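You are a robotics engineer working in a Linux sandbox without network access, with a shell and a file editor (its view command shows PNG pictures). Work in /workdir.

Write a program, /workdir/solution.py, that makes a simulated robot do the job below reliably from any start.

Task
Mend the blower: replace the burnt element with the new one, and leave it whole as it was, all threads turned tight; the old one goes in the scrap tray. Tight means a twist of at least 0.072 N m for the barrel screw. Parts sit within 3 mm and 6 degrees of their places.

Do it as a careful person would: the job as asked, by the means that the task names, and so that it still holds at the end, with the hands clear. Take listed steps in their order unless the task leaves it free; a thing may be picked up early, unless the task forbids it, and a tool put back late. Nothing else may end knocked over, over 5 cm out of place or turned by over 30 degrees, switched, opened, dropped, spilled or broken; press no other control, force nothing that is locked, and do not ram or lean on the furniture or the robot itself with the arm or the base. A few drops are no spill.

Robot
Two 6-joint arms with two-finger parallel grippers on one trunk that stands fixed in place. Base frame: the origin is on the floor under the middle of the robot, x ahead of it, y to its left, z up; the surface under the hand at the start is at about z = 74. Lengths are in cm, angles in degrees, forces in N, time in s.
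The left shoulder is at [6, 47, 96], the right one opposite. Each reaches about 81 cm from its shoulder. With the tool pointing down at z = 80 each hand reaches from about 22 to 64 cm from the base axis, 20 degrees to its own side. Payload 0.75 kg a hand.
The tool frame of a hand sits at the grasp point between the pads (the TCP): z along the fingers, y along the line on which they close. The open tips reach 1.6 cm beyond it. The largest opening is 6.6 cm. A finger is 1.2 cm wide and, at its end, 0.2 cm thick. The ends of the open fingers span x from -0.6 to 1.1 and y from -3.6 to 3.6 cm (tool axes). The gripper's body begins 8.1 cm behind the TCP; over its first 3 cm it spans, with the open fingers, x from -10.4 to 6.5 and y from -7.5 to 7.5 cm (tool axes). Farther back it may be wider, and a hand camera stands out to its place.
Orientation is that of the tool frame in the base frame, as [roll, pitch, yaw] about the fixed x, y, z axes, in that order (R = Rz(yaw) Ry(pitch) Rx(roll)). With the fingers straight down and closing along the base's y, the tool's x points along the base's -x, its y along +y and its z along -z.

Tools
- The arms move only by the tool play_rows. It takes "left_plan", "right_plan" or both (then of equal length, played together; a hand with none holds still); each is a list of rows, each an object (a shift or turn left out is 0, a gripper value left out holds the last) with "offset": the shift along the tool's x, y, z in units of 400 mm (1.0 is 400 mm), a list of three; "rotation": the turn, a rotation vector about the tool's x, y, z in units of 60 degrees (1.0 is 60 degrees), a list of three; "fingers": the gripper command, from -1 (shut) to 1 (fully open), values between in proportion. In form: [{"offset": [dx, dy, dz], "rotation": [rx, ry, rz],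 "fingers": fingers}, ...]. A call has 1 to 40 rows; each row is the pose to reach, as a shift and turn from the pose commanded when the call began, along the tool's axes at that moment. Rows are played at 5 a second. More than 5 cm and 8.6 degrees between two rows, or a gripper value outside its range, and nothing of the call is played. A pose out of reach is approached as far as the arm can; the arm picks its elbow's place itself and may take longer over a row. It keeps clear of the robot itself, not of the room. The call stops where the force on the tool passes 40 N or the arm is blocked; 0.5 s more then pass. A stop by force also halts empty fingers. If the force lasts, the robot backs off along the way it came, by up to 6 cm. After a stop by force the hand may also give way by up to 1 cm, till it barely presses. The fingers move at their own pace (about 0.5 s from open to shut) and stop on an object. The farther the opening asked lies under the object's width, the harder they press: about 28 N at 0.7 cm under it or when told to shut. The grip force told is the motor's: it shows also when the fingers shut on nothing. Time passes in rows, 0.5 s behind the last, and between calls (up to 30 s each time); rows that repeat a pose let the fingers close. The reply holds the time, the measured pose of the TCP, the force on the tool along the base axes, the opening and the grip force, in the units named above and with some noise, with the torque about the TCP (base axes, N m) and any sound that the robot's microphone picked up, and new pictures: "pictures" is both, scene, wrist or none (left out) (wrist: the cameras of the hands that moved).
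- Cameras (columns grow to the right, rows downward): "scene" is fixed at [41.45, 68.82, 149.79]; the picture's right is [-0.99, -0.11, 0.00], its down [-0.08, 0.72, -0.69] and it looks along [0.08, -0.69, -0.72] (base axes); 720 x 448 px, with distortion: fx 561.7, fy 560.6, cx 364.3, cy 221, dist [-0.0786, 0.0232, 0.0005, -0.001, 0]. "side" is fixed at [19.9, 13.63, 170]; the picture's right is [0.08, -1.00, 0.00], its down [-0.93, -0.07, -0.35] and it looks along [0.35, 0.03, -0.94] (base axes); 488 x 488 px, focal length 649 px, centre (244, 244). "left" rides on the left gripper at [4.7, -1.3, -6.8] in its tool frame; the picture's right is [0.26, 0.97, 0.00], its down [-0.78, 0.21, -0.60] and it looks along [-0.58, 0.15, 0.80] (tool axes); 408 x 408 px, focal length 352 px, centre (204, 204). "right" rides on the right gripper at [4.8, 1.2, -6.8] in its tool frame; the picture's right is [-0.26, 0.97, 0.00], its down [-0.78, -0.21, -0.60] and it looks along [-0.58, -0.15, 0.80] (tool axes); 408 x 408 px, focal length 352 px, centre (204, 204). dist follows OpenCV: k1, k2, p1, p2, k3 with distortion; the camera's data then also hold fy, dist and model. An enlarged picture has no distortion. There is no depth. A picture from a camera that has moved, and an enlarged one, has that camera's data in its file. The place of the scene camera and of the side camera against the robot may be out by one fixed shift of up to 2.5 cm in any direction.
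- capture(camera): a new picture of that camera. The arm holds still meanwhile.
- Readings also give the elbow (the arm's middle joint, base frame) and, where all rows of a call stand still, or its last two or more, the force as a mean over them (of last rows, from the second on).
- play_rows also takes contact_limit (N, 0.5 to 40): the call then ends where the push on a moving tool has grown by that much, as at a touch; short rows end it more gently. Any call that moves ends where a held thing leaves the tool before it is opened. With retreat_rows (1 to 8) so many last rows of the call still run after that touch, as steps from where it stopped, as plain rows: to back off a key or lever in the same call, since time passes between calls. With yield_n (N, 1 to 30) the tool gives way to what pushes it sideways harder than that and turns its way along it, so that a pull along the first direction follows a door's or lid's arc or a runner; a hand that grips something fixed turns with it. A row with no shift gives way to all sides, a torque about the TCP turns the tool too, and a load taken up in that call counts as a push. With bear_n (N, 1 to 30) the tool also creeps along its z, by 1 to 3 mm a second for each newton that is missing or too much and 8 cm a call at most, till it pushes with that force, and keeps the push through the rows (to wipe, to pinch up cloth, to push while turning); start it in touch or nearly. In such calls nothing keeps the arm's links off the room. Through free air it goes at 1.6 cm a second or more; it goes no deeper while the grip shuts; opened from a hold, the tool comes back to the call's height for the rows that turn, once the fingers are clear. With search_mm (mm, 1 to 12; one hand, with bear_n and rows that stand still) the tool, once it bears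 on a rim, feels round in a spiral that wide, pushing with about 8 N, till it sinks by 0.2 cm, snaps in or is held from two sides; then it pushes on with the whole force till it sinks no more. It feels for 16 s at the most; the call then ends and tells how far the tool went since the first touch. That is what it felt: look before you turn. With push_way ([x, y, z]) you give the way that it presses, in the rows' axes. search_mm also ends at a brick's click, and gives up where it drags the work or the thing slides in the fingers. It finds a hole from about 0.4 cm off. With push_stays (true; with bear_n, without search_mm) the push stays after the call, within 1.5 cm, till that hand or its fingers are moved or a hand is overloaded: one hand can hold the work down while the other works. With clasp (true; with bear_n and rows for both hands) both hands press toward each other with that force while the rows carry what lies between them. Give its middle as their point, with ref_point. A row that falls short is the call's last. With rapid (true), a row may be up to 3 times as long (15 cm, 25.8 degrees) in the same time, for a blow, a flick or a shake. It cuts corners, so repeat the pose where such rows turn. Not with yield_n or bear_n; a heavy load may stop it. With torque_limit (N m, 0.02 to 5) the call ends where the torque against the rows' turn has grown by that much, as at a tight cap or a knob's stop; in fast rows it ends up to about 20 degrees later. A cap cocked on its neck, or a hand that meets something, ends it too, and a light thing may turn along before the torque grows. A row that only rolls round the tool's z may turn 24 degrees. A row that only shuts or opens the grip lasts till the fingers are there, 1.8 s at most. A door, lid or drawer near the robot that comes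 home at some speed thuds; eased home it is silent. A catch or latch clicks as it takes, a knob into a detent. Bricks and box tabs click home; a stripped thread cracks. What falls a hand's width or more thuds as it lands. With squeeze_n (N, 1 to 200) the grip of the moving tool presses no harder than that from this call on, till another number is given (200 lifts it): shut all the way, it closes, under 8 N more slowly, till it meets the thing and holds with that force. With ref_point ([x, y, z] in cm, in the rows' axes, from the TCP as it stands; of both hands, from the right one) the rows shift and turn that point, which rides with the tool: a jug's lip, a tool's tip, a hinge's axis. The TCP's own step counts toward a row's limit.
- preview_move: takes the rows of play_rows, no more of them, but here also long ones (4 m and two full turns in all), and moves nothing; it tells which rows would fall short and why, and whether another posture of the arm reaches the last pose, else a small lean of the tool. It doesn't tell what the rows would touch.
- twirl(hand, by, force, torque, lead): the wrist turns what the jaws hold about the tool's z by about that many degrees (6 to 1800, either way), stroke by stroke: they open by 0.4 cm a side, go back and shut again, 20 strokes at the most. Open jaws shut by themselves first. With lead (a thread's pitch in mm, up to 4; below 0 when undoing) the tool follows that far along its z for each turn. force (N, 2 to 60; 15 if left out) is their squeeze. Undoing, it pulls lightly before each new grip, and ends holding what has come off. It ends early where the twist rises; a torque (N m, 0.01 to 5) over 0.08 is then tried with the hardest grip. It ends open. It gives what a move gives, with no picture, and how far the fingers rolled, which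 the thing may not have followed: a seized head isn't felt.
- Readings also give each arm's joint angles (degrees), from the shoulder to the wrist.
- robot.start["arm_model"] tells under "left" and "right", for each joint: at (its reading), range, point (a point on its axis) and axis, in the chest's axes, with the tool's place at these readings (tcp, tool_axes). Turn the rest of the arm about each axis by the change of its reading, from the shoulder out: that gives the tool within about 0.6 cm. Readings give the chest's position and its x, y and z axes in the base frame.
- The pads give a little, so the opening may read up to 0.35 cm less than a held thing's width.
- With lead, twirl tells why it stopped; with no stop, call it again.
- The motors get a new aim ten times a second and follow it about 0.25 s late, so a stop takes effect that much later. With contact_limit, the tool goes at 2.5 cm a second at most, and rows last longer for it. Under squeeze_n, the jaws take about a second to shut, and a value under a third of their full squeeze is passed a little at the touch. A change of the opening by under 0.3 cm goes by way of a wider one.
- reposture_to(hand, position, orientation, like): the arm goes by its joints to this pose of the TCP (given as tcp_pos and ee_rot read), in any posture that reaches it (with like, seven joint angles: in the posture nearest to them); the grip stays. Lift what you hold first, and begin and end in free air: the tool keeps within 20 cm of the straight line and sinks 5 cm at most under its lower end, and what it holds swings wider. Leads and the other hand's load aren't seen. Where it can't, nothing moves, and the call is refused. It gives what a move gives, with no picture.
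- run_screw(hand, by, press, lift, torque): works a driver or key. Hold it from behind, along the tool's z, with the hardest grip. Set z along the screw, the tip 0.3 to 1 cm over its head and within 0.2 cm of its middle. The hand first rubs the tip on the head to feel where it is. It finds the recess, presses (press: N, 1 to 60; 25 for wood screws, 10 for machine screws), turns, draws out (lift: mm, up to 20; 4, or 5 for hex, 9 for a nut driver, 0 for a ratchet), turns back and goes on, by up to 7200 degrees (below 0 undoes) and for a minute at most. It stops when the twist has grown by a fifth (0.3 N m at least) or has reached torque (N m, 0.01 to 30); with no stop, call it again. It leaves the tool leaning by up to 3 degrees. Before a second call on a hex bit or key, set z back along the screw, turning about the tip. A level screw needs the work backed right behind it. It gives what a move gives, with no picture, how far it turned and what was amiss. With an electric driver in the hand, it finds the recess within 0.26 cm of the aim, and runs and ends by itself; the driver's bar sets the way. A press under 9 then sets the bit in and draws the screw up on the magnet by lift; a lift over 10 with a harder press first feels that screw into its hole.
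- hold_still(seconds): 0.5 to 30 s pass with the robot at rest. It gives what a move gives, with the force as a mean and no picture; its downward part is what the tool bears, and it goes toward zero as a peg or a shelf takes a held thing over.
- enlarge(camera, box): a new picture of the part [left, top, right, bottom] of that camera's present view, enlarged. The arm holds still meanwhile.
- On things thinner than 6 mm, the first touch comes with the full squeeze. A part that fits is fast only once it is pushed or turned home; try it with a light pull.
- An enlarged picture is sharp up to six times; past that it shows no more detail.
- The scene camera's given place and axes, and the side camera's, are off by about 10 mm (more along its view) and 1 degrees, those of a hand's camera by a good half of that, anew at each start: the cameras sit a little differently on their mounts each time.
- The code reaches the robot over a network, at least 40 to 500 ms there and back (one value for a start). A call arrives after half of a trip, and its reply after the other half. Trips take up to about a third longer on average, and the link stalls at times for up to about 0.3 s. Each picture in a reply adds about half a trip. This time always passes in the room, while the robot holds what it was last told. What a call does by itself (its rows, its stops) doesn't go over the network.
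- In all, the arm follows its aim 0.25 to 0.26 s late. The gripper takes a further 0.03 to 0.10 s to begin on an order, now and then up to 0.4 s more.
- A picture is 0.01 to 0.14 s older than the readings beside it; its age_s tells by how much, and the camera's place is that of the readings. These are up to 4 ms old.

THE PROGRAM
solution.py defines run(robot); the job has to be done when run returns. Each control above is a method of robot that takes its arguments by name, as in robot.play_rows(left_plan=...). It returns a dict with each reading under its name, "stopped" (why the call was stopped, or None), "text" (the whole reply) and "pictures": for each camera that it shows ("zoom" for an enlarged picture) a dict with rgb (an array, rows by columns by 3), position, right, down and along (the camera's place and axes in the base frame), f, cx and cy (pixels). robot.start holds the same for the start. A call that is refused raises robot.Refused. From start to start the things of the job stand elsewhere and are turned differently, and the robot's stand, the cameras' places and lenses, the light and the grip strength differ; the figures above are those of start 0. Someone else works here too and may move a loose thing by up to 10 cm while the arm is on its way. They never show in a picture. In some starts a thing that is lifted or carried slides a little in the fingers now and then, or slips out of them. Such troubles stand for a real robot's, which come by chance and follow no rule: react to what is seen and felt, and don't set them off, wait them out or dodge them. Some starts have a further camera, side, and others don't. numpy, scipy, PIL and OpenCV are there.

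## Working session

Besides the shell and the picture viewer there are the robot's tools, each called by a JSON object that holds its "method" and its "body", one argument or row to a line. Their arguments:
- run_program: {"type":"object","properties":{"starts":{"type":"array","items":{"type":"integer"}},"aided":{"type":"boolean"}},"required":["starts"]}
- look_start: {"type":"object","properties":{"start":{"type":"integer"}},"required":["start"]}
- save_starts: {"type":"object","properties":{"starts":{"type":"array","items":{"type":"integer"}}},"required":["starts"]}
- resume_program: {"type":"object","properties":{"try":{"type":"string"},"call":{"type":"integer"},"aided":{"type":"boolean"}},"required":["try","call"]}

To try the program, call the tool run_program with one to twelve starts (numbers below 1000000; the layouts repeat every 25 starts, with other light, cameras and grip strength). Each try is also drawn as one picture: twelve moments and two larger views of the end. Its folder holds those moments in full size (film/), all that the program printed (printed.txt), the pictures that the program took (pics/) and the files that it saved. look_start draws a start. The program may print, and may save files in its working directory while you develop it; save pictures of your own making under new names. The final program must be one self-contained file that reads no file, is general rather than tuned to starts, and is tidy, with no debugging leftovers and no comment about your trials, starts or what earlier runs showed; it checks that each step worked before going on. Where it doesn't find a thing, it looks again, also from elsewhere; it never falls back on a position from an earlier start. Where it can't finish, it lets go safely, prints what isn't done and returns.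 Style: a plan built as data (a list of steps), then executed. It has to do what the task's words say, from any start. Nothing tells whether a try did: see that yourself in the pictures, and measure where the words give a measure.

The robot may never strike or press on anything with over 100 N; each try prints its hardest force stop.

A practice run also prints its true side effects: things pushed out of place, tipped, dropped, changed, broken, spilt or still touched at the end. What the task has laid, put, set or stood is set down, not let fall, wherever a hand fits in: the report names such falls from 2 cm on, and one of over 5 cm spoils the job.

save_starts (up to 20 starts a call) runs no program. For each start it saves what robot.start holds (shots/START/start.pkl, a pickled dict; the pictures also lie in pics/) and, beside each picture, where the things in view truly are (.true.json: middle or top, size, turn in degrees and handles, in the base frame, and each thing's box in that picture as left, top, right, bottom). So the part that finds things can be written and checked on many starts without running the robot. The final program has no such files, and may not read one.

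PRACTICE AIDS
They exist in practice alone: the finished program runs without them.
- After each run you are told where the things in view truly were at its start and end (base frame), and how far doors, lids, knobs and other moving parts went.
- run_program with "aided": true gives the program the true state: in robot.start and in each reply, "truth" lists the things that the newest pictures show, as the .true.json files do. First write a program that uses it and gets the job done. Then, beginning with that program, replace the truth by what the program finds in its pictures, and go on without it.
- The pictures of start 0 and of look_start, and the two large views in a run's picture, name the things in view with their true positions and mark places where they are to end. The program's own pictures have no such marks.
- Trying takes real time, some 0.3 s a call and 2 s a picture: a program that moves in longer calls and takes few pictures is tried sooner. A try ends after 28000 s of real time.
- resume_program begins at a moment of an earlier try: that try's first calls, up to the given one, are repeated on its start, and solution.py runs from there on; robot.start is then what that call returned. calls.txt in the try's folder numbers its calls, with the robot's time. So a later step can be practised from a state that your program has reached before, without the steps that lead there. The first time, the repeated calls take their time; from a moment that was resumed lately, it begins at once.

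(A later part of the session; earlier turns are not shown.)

```bash
cd /workdir; wc -l dev/src/*; cat dev/src/a_motion.py dev/src/b_arm.py
```

```text
   211 dev/src/a_motion.py
   207 dev/src/b_arm.py
   118 dev/src/c_shapes.py
   120 dev/src/d_models.py
   182 dev/src/e_vision.py
   262 dev/src/f_world.py
    67 dev/src/g_room.py
   217 dev/src/h_look.py
   329 dev/src/i_hands.py
   375 dev/src/j_job.py
  2088 total
"""Mends the hand blower: strips it, swaps the burnt element and builds it up again.

Lengths are in cm and angles in degrees. Poses are (position, rotation matrix) in the base frame.
"""
import collections
import functools
import itertools

import cv2
import numpy as np
from scipy.spatial import cKDTree
from scipy.spatial.transform import Rotation

UPRIGHT = X, Y, Z = np.eye(3)
ORIGIN = np.zeros(3)


class Trouble(Exception):
    """A step did not work. It may name steps that have to be done before it is tried again."""

    def __init__(self, what, first=()):
        super().__init__(what)
        self.first = first


# ---------------------------------------------------------------- geometry

def vec(*values):
    return np.array(values, float)


def norm(v):
    return float(np.linalg.norm(v))


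def unit(v):
    v = np.asarray(v, float)
    return v / np.maximum(np.linalg.norm(v, axis=-1, keepdims=True), 1e-9)


def turn(rotvec):
    """The matrix of a rotation vector."""
    return cv2.Rodrigues(np.radians(np.asarray(rotvec, float)))[0]


def rotvec(R):
    return Rotation.from_matrix(R).as_rotvec(degrees=True)


def orthonormal(R):
    u, _, v = np.linalg.svd(np.asarray(R, float))
    return u @ v


def frame(z, x):
    """Axes with this z, and an x as near to the given one as can be."""
    z = unit(z)
    x = unit(x - z * np.dot(x, z))
    return np.array([x, np.cross(z, x), z]).T


def swing(a, b):
    """The smallest rotation that takes direction a to direction b."""
    a, b = unit(a), unit(b)
    axis = np.cross(a, b)
    return turn(unit(axis) * np.degrees(np.arctan2(norm(axis), a @ b)))


def angle_between(a, b):
    return float(np.degrees(np.arccos(np.clip(unit(a) @ unit(b), -1, 1))))


def along(line, way):
    """That direction of a line which is nearer to the given way."""
    return line if line @ way >= 0 else -line


def heading(angle):
    return vec(np.cos(np.radians(angle)), np.sin(np.radians(angle)), 0)


def bearing(v):
    return float(np.degrees(np.arctan2(v[1], v[0])))


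def wrap(angle, period=360):
    return (angle + period / 2) % period - period / 2


def downward(camera_side):
    """Fingers straight down, with the hand camera toward this bearing."""
    return frame(-Z, heading(camera_side))


# ---------------------------------------------------------------- arms

# What is learnt of an arm: its joints' zero offsets, their flex under weight,
# the place of the camera on the hand, and a local shift and turn of the hand.
OFFSETS, FLEX, MOUNT, LOCAL = (slice(k, k + 6) for k in (0, 6, 12, 18))
ARM_ERRORS = 24


class Link:
    """Passes calls on to the robot, and keeps the newest readings and what was heard."""

    def __init__(self, robot):
        self.robot = robot
        self.readings = robot.start
        self.sounds = []

    def call(self, name, **arguments):
        try:
            reply = getattr(self.robot, name)(**arguments)
        except self.robot.Refused as refusal:
            raise Trouble(f"a call was refused: {refusal}") from refusal
        if "left_tcp_pos" in reply:
            self.readings = reply
        self.sounds += [line for line in reply["text"].splitlines() if line.startswith("heard")]
        return reply

    def heard(self, sound):
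        return any(sound in line for line in self.sounds)


class Chain:
    """Kinematics of the six joints of an arm."""

    JOINTS = [0, 1, 3, 4, 5, 6]

    def __init__(self, start, side):
        model = start["arm_model"][side]
        chest = np.array(start["chest position"], float).round(0)
        self.home = np.array(model["at"])[self.JOINTS]
        self.limits = np.array(model["range"])[self.JOINTS]
        self.points = np.array(model["point"])[self.JOINTS] + chest
        self.axes = unit(np.array(model["axis"])[self.JOINTS])
        self.tcp = np.array(model["tcp"]) + chest
        self.tool_axes = orthonormal(np.array(model["tool_axes"]).T)
        self.shoulder, elbow, wrist = self.points[[1, 2, 4]]
        self.wrist = self.tool_axes.T @ (wrist - self.tcp)
        self.lengths = norm(elbow - self.shoulder), norm(wrist - elbow)
        self.zeros = np.zeros(6)
        self.zeros[:3] = self.home[:3] - vec(self.axes[0, 2] * bearing(wrist - self.shoulder),
                                             0, angle_between(elbow - self.shoulder, wrist - elbow))
        self.zeros[1] -= np.degrees(np.arctan2((elbow - self.shoulder) @ heading(bearing(wrist - self.shoulder)),
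                                               (elbow - self.shoulder)[2]))

    def links(self, q):
        """The tool's pose, and a point on and the direction of each joint's axis."""
        R, t, points, axes = np.eye(3), np.zeros(3), [], []
        for point, axis, angle in zip(self.points, self.axes, q - self.home):
            points.append(R @ point + t)
            axes.append(R @ axis)
            step = turn(axis * angle)
            t = t + R @ (point - step @ point)
            R = R @ step
        return R @ self.tcp + t, R @ self.tool_axes, np.array(points), np.array(axes)

    def forward(self, q):
        return self.links(q)[:2]

    def jacobian(self, q):
        p, _, points, axes = self.links(q)
        return np.vstack([np.radians(np.cross(axes, p - points).T), axes.T])

    def solve(self, p, R, near=None):
        """Joint angles for a pose, elbow up; None if it is out of reach.

        Of the two wrist postures it takes the one nearer to the given angles, else the unflipped.
        """
        wrist = p + R @ self.wrist - self.shoulder
        reach = norm(wrist)
        upper, fore = self.lengths
        if not 20 < reach < upper + fore - 0.02:
            return None
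        bend = np.degrees(np.arccos((reach ** 2 - upper ** 2 - fore ** 2) / (2 * upper * fore)))
        lift = np.degrees(np.arctan2(wrist[2], np.hypot(*wrist[:2]))
                          + np.arcsin(fore * np.sin(np.radians(bend)) / reach))
        q = vec(self.axes[0, 2] * bearing(wrist), 90 - lift, bend, 0, 0, 0) + self.zeros
        _, plain, _, axes = self.links(q)
        basis = frame(axes[3], np.cross(axes[4], axes[3]))
        M = basis.T @ R @ plain.T @ basis
        first, pitch = np.degrees([np.arctan2(M[1, 2], M[0, 2]), np.arccos(np.clip(M[2, 2], -1, 1))])
        last = np.degrees(np.arctan2(M[2, 1], -M[2, 0])) * np.sign(axes[5] @ axes[3])
        postures = [vec(first, pitch, last), vec(wrap(first + 180), -pitch, wrap(last + 180))]
        if near is None:
            q[3:] = min(postures, key=lambda w: abs(w[0]))
        else:
            postures = [near[3:] + wrap(w - near[3:]) for w in postures]
            q[3:] = min(postures, key=lambda w: norm(w - near[3:]))
        return self.polish(p, R, q)

    def polish(self, p, R, q, damping=1e-5):
        for _ in range(2):
            at, axes = self.forward(q)
            J = self.jacobian(q)
            q = q + np.linalg.solve(J.T @ J + damping * np.eye(6),
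                                    J.T @ np.r_[p - at, rotvec(R @ axes.T)])
        return q

    def allows(self, q, margin=3):
        return q is not None and bool(np.all(q > self.limits[:, 0] + margin)
                                      and np.all(q < self.limits[:, 1] - margin))

    def gravity(self, q):
        """The weight that each joint bears, as a lever arm of the hand's weight."""
        p, R, points, axes = self.links(q)
        masses = [(1, 1.2, (points[1] + points[2]) / 2), (2, 1.0, (points[2] + points[4]) / 2),
                  (5, 1.0, p + R @ vec(-1.5, 0, -12))]
        return np.array([sum(mass * axes[j] @ np.cross(at - points[j], -Z)
                             for last, mass, at in masses if j <= last) for j in range(6)])


class Arm:
    """One arm, moved in true poses: its readings are corrected by what its camera has seen.

    The joints trail their command by the sag under gravity and by a band of friction.
    The arm tracks that lead and adds it to what it commands.
    """

    SAG = vec(0, -0.013, -0.0104, -0.01, -0.012, 0)
    FRICTION = vec(0.15, 0.27, 0.3, 0.18, 0.24, 0.18)
    FRICTION_UNDER_LOAD = vec(0, 0.0056, 0.0035, 0, 0.005, 0)
    OPENING = 6.6

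    def __init__(self, link, side):
        self.link, self.side = link, side
        self.chain = Chain(link.robot.start, side)
        self.play_state = np.zeros(6)
        self.errors = np.zeros(ARM_ERRORS)

    def read(self, name):
        return self.link.readings[f"{self.side}_{name}"]

    @property
    def gap(self):
        return self.read("finger_gap")

    @property
    def q(self):
        """The joint angles as read, refined with the pose as read."""
        coarse = np.array(self.read("joint angles"))[Chain.JOINTS]
        p, R = self.chain.forward(coarse)
        axes = Rotation.from_euler("xyz", self.read("ee_rot"), degrees=True).as_matrix()
        weight = vec(5, 5, 5, 1, 1, 1)
        J = self.chain.jacobian(coarse) * weight[:, None]
        miss = np.r_[self.read("tcp_pos") - p, rotvec(axes @ R.T)] * weight
        return coarse + np.linalg.solve(J.T @ J + np.eye(6), J.T @ miss)

    def pose_at(self, q, errors=None):
        errors = self.errors if errors is None else errors
        p, R = self.chain.forward(q + errors[OFFSETS] + errors[FLEX] * self.chain.gravity(q))
        return p + errors[LOCAL][:3], turn(errors[LOCAL][3:]) @ R

    def pose(self):
        return self.pose_at(self.q)

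    def point(self, in_tool):
        p, R = self.pose()
        return p + R @ in_tool

    def joints_for(self, p, R, near=None):
        """The readings at which the tool truly has this pose; None if it cannot."""
        errors = self.errors
        q = self.chain.solve(p - errors[LOCAL][:3], turn(-errors[LOCAL][3:]) @ R, near)
        if q is None:
            return None
        q = q - errors[OFFSETS] - errors[FLEX] * self.chain.gravity(q)
        return q if self.chain.allows(q) and q[2] > 14 else None

    def reach(self, p, R, near=None):
        q = self.joints_for(p, R, near)
        if q is None:
            raise Trouble(f"the {self.side} arm cannot reach {np.round(p, 1)}")
        return q

    def leaned(self, p, R, about):
        """The axes nearest to R with which a point of the tool reaches p.

        The wrist has to stay within reach of the shoulder, and of the elbow at its lowest.
        """
        chain, offsets = self.chain, self.errors[OFFSETS]
        (upper, fore), outward = chain.lengths, p + R @ (chain.wrist - about) - chain.shoulder
        lowest = chain.limits[1, 1] - 4.2 + offsets[1] - chain.zeros[1]
        bounds = [(chain.shoulder, (upper + fore) * np.cos(np.radians(19 + offsets[2]) / 2) - 0.12)]
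        if angle_between(outward, Z) > lowest:
            bounds.append((chain.shoulder + upper * turn(unit(np.cross(Z, outward)) * lowest) @ Z, fore))
        for centre, most in bounds:
            lever, back = R @ (chain.wrist - about), centre - p
            cosine = (back @ back + lever @ lever - most ** 2) / (2 * norm(back) * norm(lever))
            spare = np.degrees(np.arccos(np.clip(cosine, -1, 1))) - angle_between(lever, back)
            R = turn(unit(np.cross(lever, back)) * max(-spare, 0)) @ R
        return R

    def lead(self, q):
        """The middle and the half width of the band in which the command may lie at rest."""
        weight = self.chain.gravity(q)
        return self.SAG * weight, self.FRICTION + self.FRICTION_UNDER_LOAD * np.abs(weight)

    def command(self, q, play_state):
        sag, band = self.lead(q)
        return q + sag + band * play_state

    def send(self, rows, **options):
        """Plays rows, and returns whether they ended on the torque; any other stop is a trouble."""
        stop = self.link.call("play_rows", **{f"{self.side}_plan": rows}, **options)["stopped"]
        if stop:
            sag, band = self.lead(self.q)
            self.play_state = np.clip(-sag / band, -1.2, 1.2)
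            if "torque grew" not in stop:
                raise Trouble(f"the {self.side} arm {stop}")
        return bool(stop)

    def play(self, path, free=True, boost=1.0):
        """Plays one call along these joint angles. Not free: the tool may lean on something."""
        start = self.q
        origin, axes = last = self.chain.forward(self.command(start, self.play_state))
        state = np.clip(self.play_state, -1.3, 1.3) if free else self.play_state
        anchor, rows = start, []
        for q in path:
            moves = np.abs(q - anchor) > 0.03
            way = np.sign(q - anchor)
            state = np.where(moves & (state * way < 1), state + boost * (way - state), state)
            anchor = np.where(moves, q, anchor)
            p, R = self.chain.forward(self.command(q, state))
            spin = rotvec(last[1].T @ R)
            parts = int(np.ceil(max(norm(p - last[0]) / 4.8, norm(spin) / 8.3, 1e-6)))
            for share in np.arange(1, parts + 1) / parts:
                rows.append({"offset": (axes.T @ (last[0] + (p - last[0]) * share - origin) / 40).tolist(),
                             "rotation": (rotvec(axes.T @ last[1] @ turn(spin * share)) / 60).tolist()})
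            last = p, R
        self.send(rows)
        end = self.q
        self.play_state = state + (path[-1] - end) / self.lead(end)[1]
        if free:
            driven = (np.abs(end - start) > 0.15) & (np.abs(state) > 0.5) | (np.ptp(path, axis=0) > 1)
            self.play_state = np.where(driven, 0.7 * np.sign(state) + 0.3 * self.play_state, self.play_state)
            self.play_state = np.clip(self.play_state, -1.5, 1.5)

    def follow(self, path):
        """Plays a path of any length."""
        for part in np.array_split(np.array(path), int(np.ceil(len(path) / 22))):
            self.play(list(part))

    def line(self, p, R, about, step):
        """A joint path on which a point of the tool goes straight to p."""
        q = self.q
        p0, R0 = self.pose_at(q)
        p0 = p0 + R0 @ about
        spin = rotvec(R @ R0.T)
        count = int(np.ceil(max(norm(p - p0) / step, norm(spin) / 6.5, 1e-6)))
        path = []
        for share in np.arange(1, count + 1) / count:
            at = p0 + (p - p0) * share
            axes = self.leaned(at, turn(spin * share) @ R0, about)
            q = self.reach(at - axes @ about, axes, q)
            path.append(q)
        return path

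    def move(self, p, R, about=ORIGIN, step=3.0):
        self.follow(self.line(p, R, about, step))

    def sweep(self, target):
        """Goes to these joint angles, all joints together."""
        q = self.q
        probes = [self.chain.forward(q + (target - q) * share) for share in np.linspace(0, 1, 13)]
        pace = max(max(norm(a[0] - b[0]) / 3.4, norm(rotvec(a[1].T @ b[1])) / 6.5)
                   for a, b in zip(probes, probes[1:]))
        count = int(np.ceil(12 * pace + 1e-6))
        self.follow([q + (target - q) * k / count for k in range(1, count + 1)])

    def nudge(self, p, R, about=ORIGIN, free=True):
        """One small step that puts a point of the tool at p, with as few joints as it takes."""
        q = self.q
        at, axes = self.pose_at(q)
        R, lever = self.leaned(p, R, about), axes @ about
        J = self.chain.jacobian(q)
        J[:3] += np.radians(np.cross(J[3:].T, lever).T)
        weight = vec(1, 1, 0.5, 0.06, 0.06, 0.06)
        miss = np.r_[p - at - lever, rotvec(R @ axes.T)] * weight
        J = J * weight[:, None]
        used = np.ones(6, bool)
        while True:
            step = np.zeros(6)
            step[used] = np.linalg.solve(J[:, used].T @ J[:, used] + 4e-4 * np.eye(used.sum()), J[:, used].T @ miss)
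            slight = np.where(used, np.abs(step) * np.maximum(np.linalg.norm(J, axis=0), 0.2), np.inf)
            if slight.min() > 0.045 or used.sum() == 1:
                break
            used[slight.argmin()] = False
        self.play([q + step], free, boost=0.8)

    def push(self, by):
        """Sends the tool this much beyond where it is, whatever holds it; returns how far it went."""
        p, R = self.pose()
        self.nudge(p + by, R, free=False)
        return (self.pose()[0] - p) @ unit(by)

    def settle(self, p, R, about=ORIGIN, within=0.08, tries=8):
        """Brings a point of the tool to p, within this distance sideways."""
        R = self.leaned(p, R, about)
        for _ in range(tries):
            at, axes = self.pose()
            miss = p - at - axes @ about
            if norm(miss[:2]) < within and abs(miss[2]) < 0.12 + within and norm(rotvec(R @ axes.T)) < 1.2:
                break
            self.nudge(p, R, about)

    def go(self, p, R, about=ORIGIN, within=0.15, step=3.0):
        self.move(p, R, about, step)
        self.settle(p, R, about, within)

    def roll(self, by, step=22, **options):
        """Turns the last joint alone; positive is clockwise, seen from behind the hand."""
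        count = int(np.ceil(abs(by) / step + 1e-6))
        return self.send([{"rotation": [0, 0, by * k / count / 60]} for k in range(1, count + 1)], **options)

    def set_fingers(self, opening, rows=2, **options):
        self.send([{"fingers": 2 * min(opening / self.OPENING, 1) - 1}] * rows, **options)
```

```bash
cd /workdir; cat dev/src/c_shapes.py dev/src/d_models.py dev/src/e_vision.py
```

```text
# ---------------------------------------------------------------- shapes

# What sets a surface off from its surroundings: a mix of red, green and blue that is higher on it.
# A ragged outline is pale, and serves to find a thing but not to measure its place.
ANY, PALE, RAGGED, DARK, WARM, COOL, GREEN, NOT_GREEN, NONE = range(9)
TONES = np.array([[0.58] * 3] * 3 + [[-0.58] * 3, [1, 0, -1], [-1, 0, 1], [-1, 1, 0], [1, -1, 0]], np.float32)


def circle(corners=48):
    angles = np.linspace(0, 2 * np.pi, corners, endpoint=False)
    return np.c_[np.cos(angles), np.sin(angles)]


def oblong(length, width, corner=0.01):
    """The outline of a rectangle with rounded corners."""
    angles = np.radians([[quarter + part for part in (0, 30, 60, 90)] for quarter in (0, 90, 180, 270)])
    centres = vec([1, 1], [-1, 1], [-1, -1], [1, -1]) * (vec(length, width) / 2 - corner)
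    return (centres[:, None] + corner * np.dstack([np.cos(angles), np.sin(angles)])).reshape(-1, 2)


def skin(rings, tone, marks=(), solid=True):
    """The faces and edges of a surface through a stack of rings, listed from its foot to its top.

    The tone is that of its outline. Marks name the rings that also show where they are not on the
    outline, each with the tone of what follows it. A solid surface hides what lies behind it.
    """
    rings, marks = np.asarray(rings, float), dict(marks)
    count, corners = rings.shape[:2]
    beside = np.roll(rings, -1, axis=1)
    quads = np.stack([rings[:-1], beside[:-1], beside[1:], rings[1:]], axis=2).reshape(-1, 4, 3)
    face = np.arange(len(quads)).reshape(count - 1, corners)
    below, above = np.vstack([face[:1], face]), np.vstack([face, face[-1:]])
    onward = np.gradient((rings + beside) / 2, axis=0)
    return {"quads": quads, "solid": np.full(len(quads), solid), "dark": np.full(len(quads), tone == DARK),
            "ends": np.vstack([np.stack([rings, beside], 2).reshape(-1, 2, 3), quads[:, [0, 3]]]),
            "faces": np.vstack([np.c_[below.ravel(), above.ravel()],
                                np.c_[np.roll(face, 1, axis=1).ravel(), face.ravel()]]),
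            "onward": np.vstack([onward.reshape(-1, 3), np.zeros((len(quads), 3))]),
            "mark": np.r_[np.repeat([marks.get(k, NONE) for k in range(count)], corners),
                          np.full(len(quads), NONE)],
            "tone": np.full(count * corners + len(quads), tone)}


def loft(outline, profile, tone, at=(0, 0), solid=True):
    """A surface made of one outline at several sizes: the profile lists (scale, z) or (scale, z, mark)."""
    rings = [np.c_[outline * level[0] + at, np.full(len(outline), level[1])] for level in profile]
    return skin(rings, tone, {k: level[2] for k, level in enumerate(profile) if len(level) > 2}, solid)


def lathe(profile, tone, at=(0, 0), solid=True):
    return loft(circle(48 if max(level[0] for level in profile) > 0.6 else 16), profile, tone, at, solid)


def spot(radius, at, z):
    """A dark hole in a level face."""
    return lathe([(radius, z, DARK), (0, z)], NONE, at, solid=False)


def placed(part, R, at):
    return {**part, "quads": part["quads"] @ R.T + at, "ends": part["ends"] @ R.T + at, "onward": part["onward"] @ R.T}


class Model:
    """The surfaces of one rigid thing."""

    def __init__(self, *skins):
        first = np.cumsum([0] + [len(part["quads"]) for part in skins])
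        self.faces = np.vstack([part["faces"] + shift for part, shift in zip(skins, first)])
        self.quads, self.solid, self.dark, self.ends, self.onward, self.mark, self.tone = (
            np.concatenate([part[key] for part in skins])
            for key in ("quads", "solid", "dark", "ends", "onward", "mark", "tone"))
        self.normals = unit(np.cross(self.quads[:, 2] - self.quads[:, 0], self.quads[:, 3] - self.quads[:, 1]))
        self.top = self.quads[..., 2].max()
        self.middle = Z * self.top / 2

    def cloud(self):
        """Points all over the surface; closer together near the origin."""
        quads = self.quads[self.solid]
        points = []
        for a, b, c, d in quads:
            spacing = np.clip(0.1 * min(map(norm, (a, b, c, d))), 0.3, 1)
            u = np.linspace(0, 1, int(max(norm(b - a), norm(c - d)) / spacing) + 2)[:, None, None]
            v = np.linspace(0, 1, int(max(norm(d - a), norm(c - b)) / spacing) + 2)[:, None]
            points.append(((a + u * (b - a)) * (1 - v) + (d + u * (c - d)) * v).reshape(-1, 3))
        points = np.vstack(points)
        return points[np.unique(np.round(points / 0.3), axis=0, return_index=True)[1]]

    def facing(self, eye):
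        return np.sum(self.normals * (eye - self.quads[:, 0]), axis=1) > 0

    def edges(self, eye):
        """The edges that show from this point: their ends, the way out across them and their tone."""
        front = self.facing(eye)[self.faces]
        outline = front[:, 0] != front[:, 1]
        tone = np.where(outline, self.tone, np.where(front[:, 0], self.mark, NONE))
        outward = np.where(outline[:, None], self.normals[self.faces].sum(axis=1), -self.onward)
        shown = (tone != NONE) & (np.linalg.norm(self.ends[:, 1] - self.ends[:, 0], axis=1) > 1e-3)
        return self.ends[shown], outward[shown], tone[shown]


def hidden(points, quads, margin=0.12):
    """Which points, seen from the origin, lie behind one of these faces (which face the origin)."""
    if not len(quads) or not len(points):
        return np.zeros(len(points), bool)
    rays = unit(points).astype(np.float32)
    sides = np.cross(quads, np.roll(quads, -1, axis=1)).astype(np.float32)
    inside = np.ones((len(rays), len(quads)), bool)
    for k in range(4):
        inside &= rays @ sides[:, k].T <= 0
    ray, face = np.nonzero(inside)
    normals = np.cross(quads[face, 2] - quads[face, 0], quads[face, 3] - quads[face, 1])
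    slope = np.minimum(np.sum(normals * rays[ray], axis=1), -1e-9)
    depth = np.sum(normals * quads[face, 0], axis=1) / slope
    behind = (depth > 0) & (depth < np.linalg.norm(points[ray], axis=1) - margin)
    return np.bincount(ray[behind], minlength=len(points)) > 0


# ---------------------------------------------------------------- the kit

# The kit's own frame has x along the blower's handle. Each part of the stack has its origin at
# the middle of its foot, the blower at the middle of the plate on which the stack stands.
PLATE_HEIGHT = 9.5
SCREW_HOLES = vec(0, 3.1, 0), vec(0, -3.1, 0)
BAR_TOP = vec(-11.55, 17.05, 0.6)
TRAY_FLOOR = 0.4
TABLE_HEIGHT = 74.9
BEYOND_MAT = np.array([(21 + 0.6 * z, y, z) for y in range(-44, 45, 2) for z in range(0, 22, 2)], float)


def board_model():
    parts = [loft(oblong(33.9, 83.8), [(1, 0, GREEN), (0, 0)], NONE, (-1.5, 0), solid=False),
             loft(oblong(1.77, 6.8, 0.4), [(0, 0), (1, 0), (1, 0.6), (0, 0.6)], WARM, BAR_TOP[:2])]
    parts += [spot(0.225, BAR_TOP[:2] + (0, y), 0.6) for y in (-2.2, 2.2)]
    for x in (6.53, -1.5):
        parts.append(loft(oblong(3.2, 3.2, 0.4), [(0, 0), (1, 0), (1, 0.97), (0, 0.97)], WARM, (x, -16.05)))
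        parts += [spot(0.18, (x + hole, -16.05), 0.97) for hole in (-0.6, 0.6)]
    return Model(*parts)


def blower_model():
    handle = loft(oblong(4.07, 3.39, 1.07), [(1, 4.2), (1, 12.88), (0.87, 13.64), (0.62, 13.97), (0, 13.97)], WARM)
    parts = [loft(oblong(12.95, 13.95, 0.34), [(0, -9.5), (1, -9.5), (1, -8.48), (0, -8.48)], NOT_GREEN),
             lathe([(4.5, -8.48), (4.5, -6.85), (3.84, -6.85)], NONE),
             lathe([(3.84, -6.85, WARM), (4.1, -5.52), (4.1, -1.19, COOL)], WARM),
             lathe([(4.1, -1.19), (4.1, 0), (0, 0)], ANY),
             placed(handle, turn([0, 90, 0]), vec(0, 0, -4.15)),
             loft(oblong(1.98, 1.05, 0.15), [(0, -1.94), (1, -1.94), (1, -1.54), (0, -1.54)], NOT_GREEN, (6.33, 0))]
    for side in (-1, 1):
        parts += [spot(0.255, (0, 3.1 * side), 0), spot(0.17, (0.6 * side, 0), 0)]
        parts += [lathe([(0, 0), (0.245, 0), (0.245, 0.18), (0.12, 0.33), (0, 0.33)], DARK, (1.4 * side, y))
                  for y in (-2.6, 2.6)]
    return Model(*parts)


def pins():
    return [lathe([(0, -0.9), (0.07, -0.87), (0.11, -0.78), (0.11, 0)], WARM, (x, 0)) for x in (-0.6, 0.6)]


def element_body(tone, coil_tone, coil_radius, collars=(0.83, 4.59), step_tone=NONE):
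    low, high = collars
    return [lathe([(0, 0), (1.1, 0), (1.155, 0.06), (1.155, low, step_tone), (coil_radius, low + 0.01)], tone),
            lathe([(coil_radius, low), (coil_radius, high)], coil_tone),
            lathe([(coil_radius, high - 0.01), (1.145, high), (1.145, 5.04), (0.99, 5.2), (0, 5.2)], tone)]


def sleeve_model():
    """The sleeve with the diffuser that sits on it."""
    return Model(lathe([(0, 0), (1.38, 0), (1.38, 5.77, COOL)], WARM),
                 lathe([(1.4, 5.77), (1.4, 6.64), (1.27, 6.8), (0, 6.8)], ANY), spot(0.14, (0, 0), 6.8))


def barrel_model():
    half = np.vstack([[1.96 * heading(angle)[:2] for angle in range(-56, 57, 8)],
                      [(1.09, 3.16), (0.61, 3.635), (-0.61, 3.635), (-1.09, 3.16)]])
    flange = np.vstack([half, -half])
    return Model(lathe([(1.65, 0.35), (1.65, 7.3)], NONE), lathe([(1.44, 7.5), (1.44, 0)], NONE),
                 lathe([(1.65, 7.3), (1.65, 7.42), (1.57, 7.5), (1.44, 7.5, DARK)], ANY),
                 loft(flange, [(1, 0), (1, 0.38)], NONE), loft(flange, [(1, 0.38, PALE), (0.45, 0.38)], NONE),
                 *[lathe([(0.45, 0.39), (0.45, 0.8), (0, 0.8)], NONE, hole[:2]) for hole in SCREW_HOLES])


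def guard_model():
    return Model(lathe([(3.75, 0), (4.1, 0), (4.1, 1.17), (2.2, 2.7), (2.155, 5.63), (1.985, 5.8), (1.69, 5.8),
                        (1.73, 2.65), (3.75, 1), (3.75, 0)], DARK))


def nozzle_model():
    return Model(lathe([(0, 0), (1.4, 0), (1.4, 0.58), (1.647, 0.58), (1.647, 1.97), (0.74, 3.4), (0.75, 4.39),
                        (0.637, 4.4, DARK), (0, 4.4)], ANY))


def driver_model():
    """It stands on its tip. The shaft mirrors what is round it, so its outline is not used."""
    outline = np.sign(circle(32)) * np.abs(circle(32)) ** 0.77 * (0.953, 1)
    fins = [loft(circle(4) * size, [(0, 0), (0.3, 0.03), (0.82, 0.22), (1, 0.45), (1, 1.56)], DARK)
            for size in ((0.3, 0.065), (0.065, 0.3))]
    return Model(*fins, lathe([(0, 1.56), (0.295, 1.56), (0.295, 10.29)], NONE),
                 loft(outline, [(0, 10.29), (0.94, 10.29), (1.19, 10.5), (1.295, 10.8), (1.29, 11.3), (1.195, 12.1),
                                (1.235, 12.69, COOL)], WARM),
                 loft(outline, [(1.235, 12.69), (1.38, 13.5), (1.56, 14.7), (1.585, 16.2), (1.6, 18.77, WARM)], ANY),
                 loft(outline, [(1.6, 18.77), (1.595, 19.7), (1.275, 20.1), (0.95, 20.32), (0.7, 20.4), (0, 20.4)], WARM))


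def tray_model():
    """Its walls alone."""
    outer, inner = oblong(12, 9, 0.72), oblong(11.5, 8.5, 0.5)
    rings = [np.c_[outline, np.full(len(outline), z)]
             for outline, z in ((0.94 * outer, 0), (outer, 2.8), (inner, 2.8), (0.94 * inner, TRAY_FLOOR))]
    return Model(skin(rings[:3], NOT_GREEN, {0: NOT_GREEN}), skin(rings[2:], NONE))


def hand_model(gap):
    """The two fingers, the gripper's body and the camera, in the tool's frame."""
    knuckle = vec([2.6, 0.6, -8.1], [2.6, 4.4, -8.1], [-3.75, 4.4, -8.1], [-3.75, 0.6, -8.1])
    middle = vec([1.397, 0.394, -2], [1.397, 1.78, -2], [-1.589, 1.78, -2], [-1.589, 0.354, -2])
    tip = vec([0.686, 0, 1.6], [0.686, 0.163, 1.6], [-0.309, 0.163, 1.6], [-0.309, 0, 1.6])
    parts = [loft(oblong(16.9, 15), [(0, -14), (1, -14), (1, -8.1), (0, -8.1)], NONE, (-1.95, 0)),
             loft(oblong(5, 8), [(0, -12), (1, -12), (1, -5), (0, -5)], NONE, (5.8, 0)),
             lathe([(0, -23), (4, -23), (4, -14)], NONE)]
    for side in (1, -1):
        rings = ((np.array([knuckle, middle, tip, [tip.mean(axis=0)] * 4]) + Y * gap / 2) * (1, side, 1))[:, ::side]
        parts += [skin(rings[:2], NONE), skin(rings[1:], DARK)]
    return Model(*parts)


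MODELS = {"board": board_model(), "blower": blower_model(),
          "burnt element": Model(*element_body(DARK, DARK, 1.08), *pins()),
          "new element": Model(*element_body(PALE, RAGGED, 1.04, step_tone=PALE), *pins()),
          "sleeve": sleeve_model(), "barrel": barrel_model(), "guard": guard_model(), "nozzle": nozzle_model(),
          "driver": driver_model(), "tray": tray_model()}
PINS = Model(*pins())
# An element, as long as it is not known where its pins are.
SKETCHES = {"burnt element": Model(*element_body(DARK, DARK, 1.08, (0.65, 4.55))),
            "new element": Model(*element_body(PALE, RAGGED, 1.04, (0.65, 4.55)))}


# ---------------------------------------------------------------- pictures

# The faces that may hide something. A dark edge does not show before a hand, either.
Screen = collections.namedtuple("Screen", "things hands")
NO_SCREEN = Screen(np.zeros((0, 4, 3)), np.zeros((0, 4, 3)))


class View:
    """One picture, and the fitting of a model's edges to it. Poses are in the camera's frame."""

    def __init__(self, picture):
        self.rgb = picture["rgb"].astype(np.float32)
        self.f = picture["f"]
        self.centre = vec(picture["cx"], picture["cy"]) - 0.5
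        self.size = vec(*self.rgb.shape[1::-1])
        self.random = np.random.default_rng(0)
        self.slope_maps = {}

    def project(self, points):
        return self.centre + self.f * points[..., :2] / np.maximum(points[..., 2:], 0.5)

    def ray(self, pixels):
        flat = (np.asarray(pixels, float) - self.centre) / self.f
        return unit(np.concatenate([flat, np.ones(flat.shape[:-1] + (1,))], axis=-1))

    def within(self, pixels, border=0):
        return np.all((pixels > border) & (pixels < self.size - 1 - border), axis=-1)

    def colours(self, pixels):
        flat = pixels.reshape(len(pixels), -1, 2).astype(np.float32)
        found = cv2.remap(self.rgb, flat, None, cv2.INTER_LINEAR, borderMode=cv2.BORDER_REPLICATE)
        return found.reshape(pixels.shape[:-1] + (3,))

    def trace(self, model, p, R, screen, border=3, most=500):
        """Points along the model's visible edges: in its own frame, with their normals and tones."""
        eye = -R.T @ p
        ends, outward, tone = model.edges(eye)
        seen = ends @ R.T + p
        span = np.linalg.norm(seen[:, 1] - seen[:, 0], axis=1)
        pieces = np.ceil(span / 0.5).astype(int)
        edge = np.repeat(np.arange(len(ends)), pieces)
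        rank = np.arange(len(edge)) - np.repeat(np.cumsum(pieces) - pieces, pieces)
        shares = (rank[:, None] + [0, 1]) / pieces[edge, None]
        parts = ends[edge, :1] + shares[..., None] * (ends[edge, 1:] - ends[edge, :1])
        seen = parts @ R.T + p
        pixels = self.project(seen)
        way = pixels[:, 1] - pixels[:, 0]
        length = np.linalg.norm(way, axis=1) * (seen[..., 2].min(axis=1) > 1.5)
        length *= self.within(pixels[:, 0], -20) | self.within(pixels[:, 1], -20)
        run = np.r_[0, np.cumsum(length)]
        stations = np.arange(1, run[-1], max(2.5, run[-1] / most))
        part = np.searchsorted(run, stations) - 1
        share = ((stations - run[part]) / length[part])[:, None]
        local = parts[part, 0] * (1 - share) + parts[part, 1] * share
        points = local @ R.T + p
        normals = unit(way[part, ::-1] * [1, -1])
        out = self.project(points + 0.01 * unit(outward[edge[part]]) @ R.T) - self.project(points)
        normals *= np.where(np.sum(normals * out, axis=1) < 0, -1, 1)[:, None]
        front = model.solid & model.facing(eye)
        own = model.quads[front] @ R.T + p
        keep = self.within(self.project(points), border) & ~hidden(points, own)
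        aside = np.c_[normals, np.zeros(len(points))] * points[:, 2:] * 3.5 / self.f
        for side in (-1, 1):
            keep[keep] = ~hidden((points + side * aside)[keep], np.concatenate(screen), 0.25)
        tones = tone[edge[part]]
        dim = keep & np.isin(tones, (ANY, DARK, NOT_GREEN))
        keep[dim] = ~hidden(50 * (points + aside / 2)[dim], np.concatenate([screen.hands, own[model.dark[front]]]))
        return local[keep], normals[keep], tones[keep]

    def shifts(self, points, pivot):
        """How the points' pixels move with a shift of the model and a turn about the pivot."""
        x, y, z = points.T
        lens = self.f / z[:, None, None] * np.stack([np.c_[z / z, 0 * z, -x / z], np.c_[0 * z, z / z, -y / z]], 1)
        return np.concatenate([lens, np.radians(np.cross((points - pivot)[:, None], lens))], axis=2)

    def slopes(self, blur):
        if blur not in self.slope_maps:
            soft = cv2.GaussianBlur(self.rgb, (0, 0), blur) @ TONES.T
            self.slope_maps[blur] = np.stack(np.gradient(soft, axis=(1, 0)), axis=-1) * blur / 7
        return self.slope_maps[blur]

    def agreement(self, pixels, normals, tones, blur):
        """How well each of many placings of the same edge points lies on edges of the picture."""
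        column, row = np.moveaxis(np.clip(pixels + 0.5, 0, self.size - 1).astype(int), -1, 0)
        slope = self.slopes(blur)[row, column, tones]
        across = -np.sum(slope * normals, axis=-1)
        askew = np.abs(slope[..., 0] * normals[..., 1] - slope[..., 1] * normals[..., 0])
        strength = np.maximum(np.where(tones == ANY, 0.7 * np.abs(across), across) - 0.6 * askew, 0)
        return np.mean(strength / (1 + strength) * self.within(pixels), axis=-1)

    def search(self, model, p, R, spread, screen):
        """The shift and turn, among those that the spread allows, at which the model agrees best."""
        local, normals, tones = self.trace(model, p, R, screen, border=-20, most=220)
        if len(local) < 15:
            return np.zeros(6)
        points = local @ R.T + p
        root = np.linalg.cholesky(spread)
        J = self.shifts(points, p) @ root
        _, reach, modes = np.linalg.svd(J.reshape(-1, 6) / np.sqrt(len(points)), full_matrices=False)
        if reach[0] < 1:
            return np.zeros(6)
        J = (J @ modes.T).reshape(-1, 6).astype(np.float32)
        pixels = self.project(points).astype(np.float32)
        count = int(np.clip(60 * np.prod(np.maximum(reach / 2.5, 1)), 400, 6000))
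        trials = 1.3 * self.random.standard_normal((count, 6))
        for blur in (3, 3, 2, 2, 1, 1) if reach[0] > 4 else (2, 1, 1):
            placed = pixels + (trials.astype(np.float32) @ J.T).reshape(len(trials), -1, 2)
            score = self.agreement(placed, normals, tones, blur) - 0.002 * np.sum(trials ** 2, axis=1)
            best = trials[np.argsort(-score)[:30]]
            steps = np.minimum(0.9 * blur / np.maximum(reach, 1e-6), 0.5)
            trials = np.vstack([best, np.repeat(best, 20, axis=0) + steps * self.random.standard_normal((600, 6))])
        return root @ modes.T @ best[0]

    def scan(self, model, places, R):
        """How well the model agrees with the picture at each of these places, turned as given."""
        seen = self.within(self.project(places), 8) & (places[:, 2] > 3)
        scores = np.zeros(len(places))
        if not seen.any():
            return scores
        cells = (self.project(places) // 110) @ (1, 100)
        for cell in np.unique(cells[seen]):
            group = seen & (cells == cell)
            local, normals, tones = self.trace(model, places[group].mean(axis=0), R, NO_SCREEN, -500, 110)
            if len(local) >= 15:
                pixels = self.project((places[group, None] + local @ R.T).astype(np.float32))
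                scores[group] = self.agreement(pixels, normals, tones, 3)
        return scores

    def likeness(self, model, p, R, screen):
        """How well a model that is mostly in view agrees with the picture."""
        local, normals, tones = self.trace(model, p, R, screen)
        if len(local) < 15 + 0.55 * len(self.trace(model, p, R, NO_SCREEN, -500)[0]):
            return 0
        return self.agreement(self.project(local @ R.T + p), normals, tones, 2)

    def nearest_edges(self, pixels, normals, tones, reach):
        """How far along its normal each point's edge lies, and how strong it is."""
        steps = np.arange(-reach - 2, reach + 2.01, 0.5)
        line = pixels[:, None] + steps[:, None] * normals[:, None]
        tangents = normals[:, None, ::-1] * [1, -1]
        profile = sum(self.colours(line + k * tangents) for k in (-1, 0, 1)) / 3
        kernel = vec(1, 2.6, 3, 1.9, 0, -1.9, -3, -2.6, -1) / 19.7
        fall = np.lib.stride_tricks.sliding_window_view(profile, 9, axis=1) @ kernel
        steps = steps[4:-4]
        strength = np.where((tones == ANY)[:, None], np.linalg.norm(fall, axis=2),
                            np.einsum("nkc,nc->nk", fall, TONES[tones]))
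        strength = np.where((tones == PALE)[:, None], np.maximum(strength, -0.5 * strength), strength)
        before, peak, after = strength[:, :-2], strength[:, 1:-1], strength[:, 2:]
        merit = np.sqrt(np.clip(peak, 0, 40)) * np.exp(-(steps[1:-1] / reach) ** 2)
        merit *= (peak >= before) & (peak > after)
        best = np.arange(len(pixels)), merit.argmax(axis=1)
        bend = np.minimum(before[best] - 2 * peak[best] + after[best], -1e-6)
        return steps[1:-1][best[1]] + 0.25 * (before[best] - after[best]) / bend, peak[best] * (merit[best] > 0)

    def fit(self, model, p, R, spread, screen):
        """Fits a model that is expected at this pose, give or take the spread (a covariance).

        Returns its shift and turn, their covariance, the share of its edges found, and their number.
        """
        change, prior = self.search(model, p, R, spread, screen), np.linalg.inv(spread)
        for reach, retrace in ((5, True), (4, False), (3, True), (2.5, False), (2, False)):
            at, axes = p + change[:3], turn(change[3:]) @ R
            if retrace:
                traced = self.trace(model, at, axes, screen)
                local, normals, tones = (part[traced[2] != RAGGED] for part in traced)
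                if len(local) < 15:
                    return np.zeros(6), spread, 0.0, 0
            points = local @ axes.T + at
            noise = np.hypot(0.45, 0.012 * self.f / points[:, 2])
            miss, strength = self.nearest_edges(self.project(points), normals, tones, reach + np.median(noise))
            J = np.einsum("ni,nij->nj", normals, self.shifts(points, at))
            miss, start = np.where(strength > 0, miss, 99), change
            for _ in range(4):
                left = (miss - J @ (change - start)) / noise
                trust = np.clip((strength - 1.5) / 6, 0, 1) / (1 + (left / (0.6 * reach)) ** 2) ** 2
                weight = trust / noise ** 2 * min(0.35, 60 / len(points))
                information = prior + (J.T * weight) @ J
                change = np.linalg.solve(information, (J.T * weight) @ (miss + J @ start))
        found = (np.abs(left) < 2) & (strength > 3)
        return change, np.linalg.inv(information), float(found.mean()), len(points)
```

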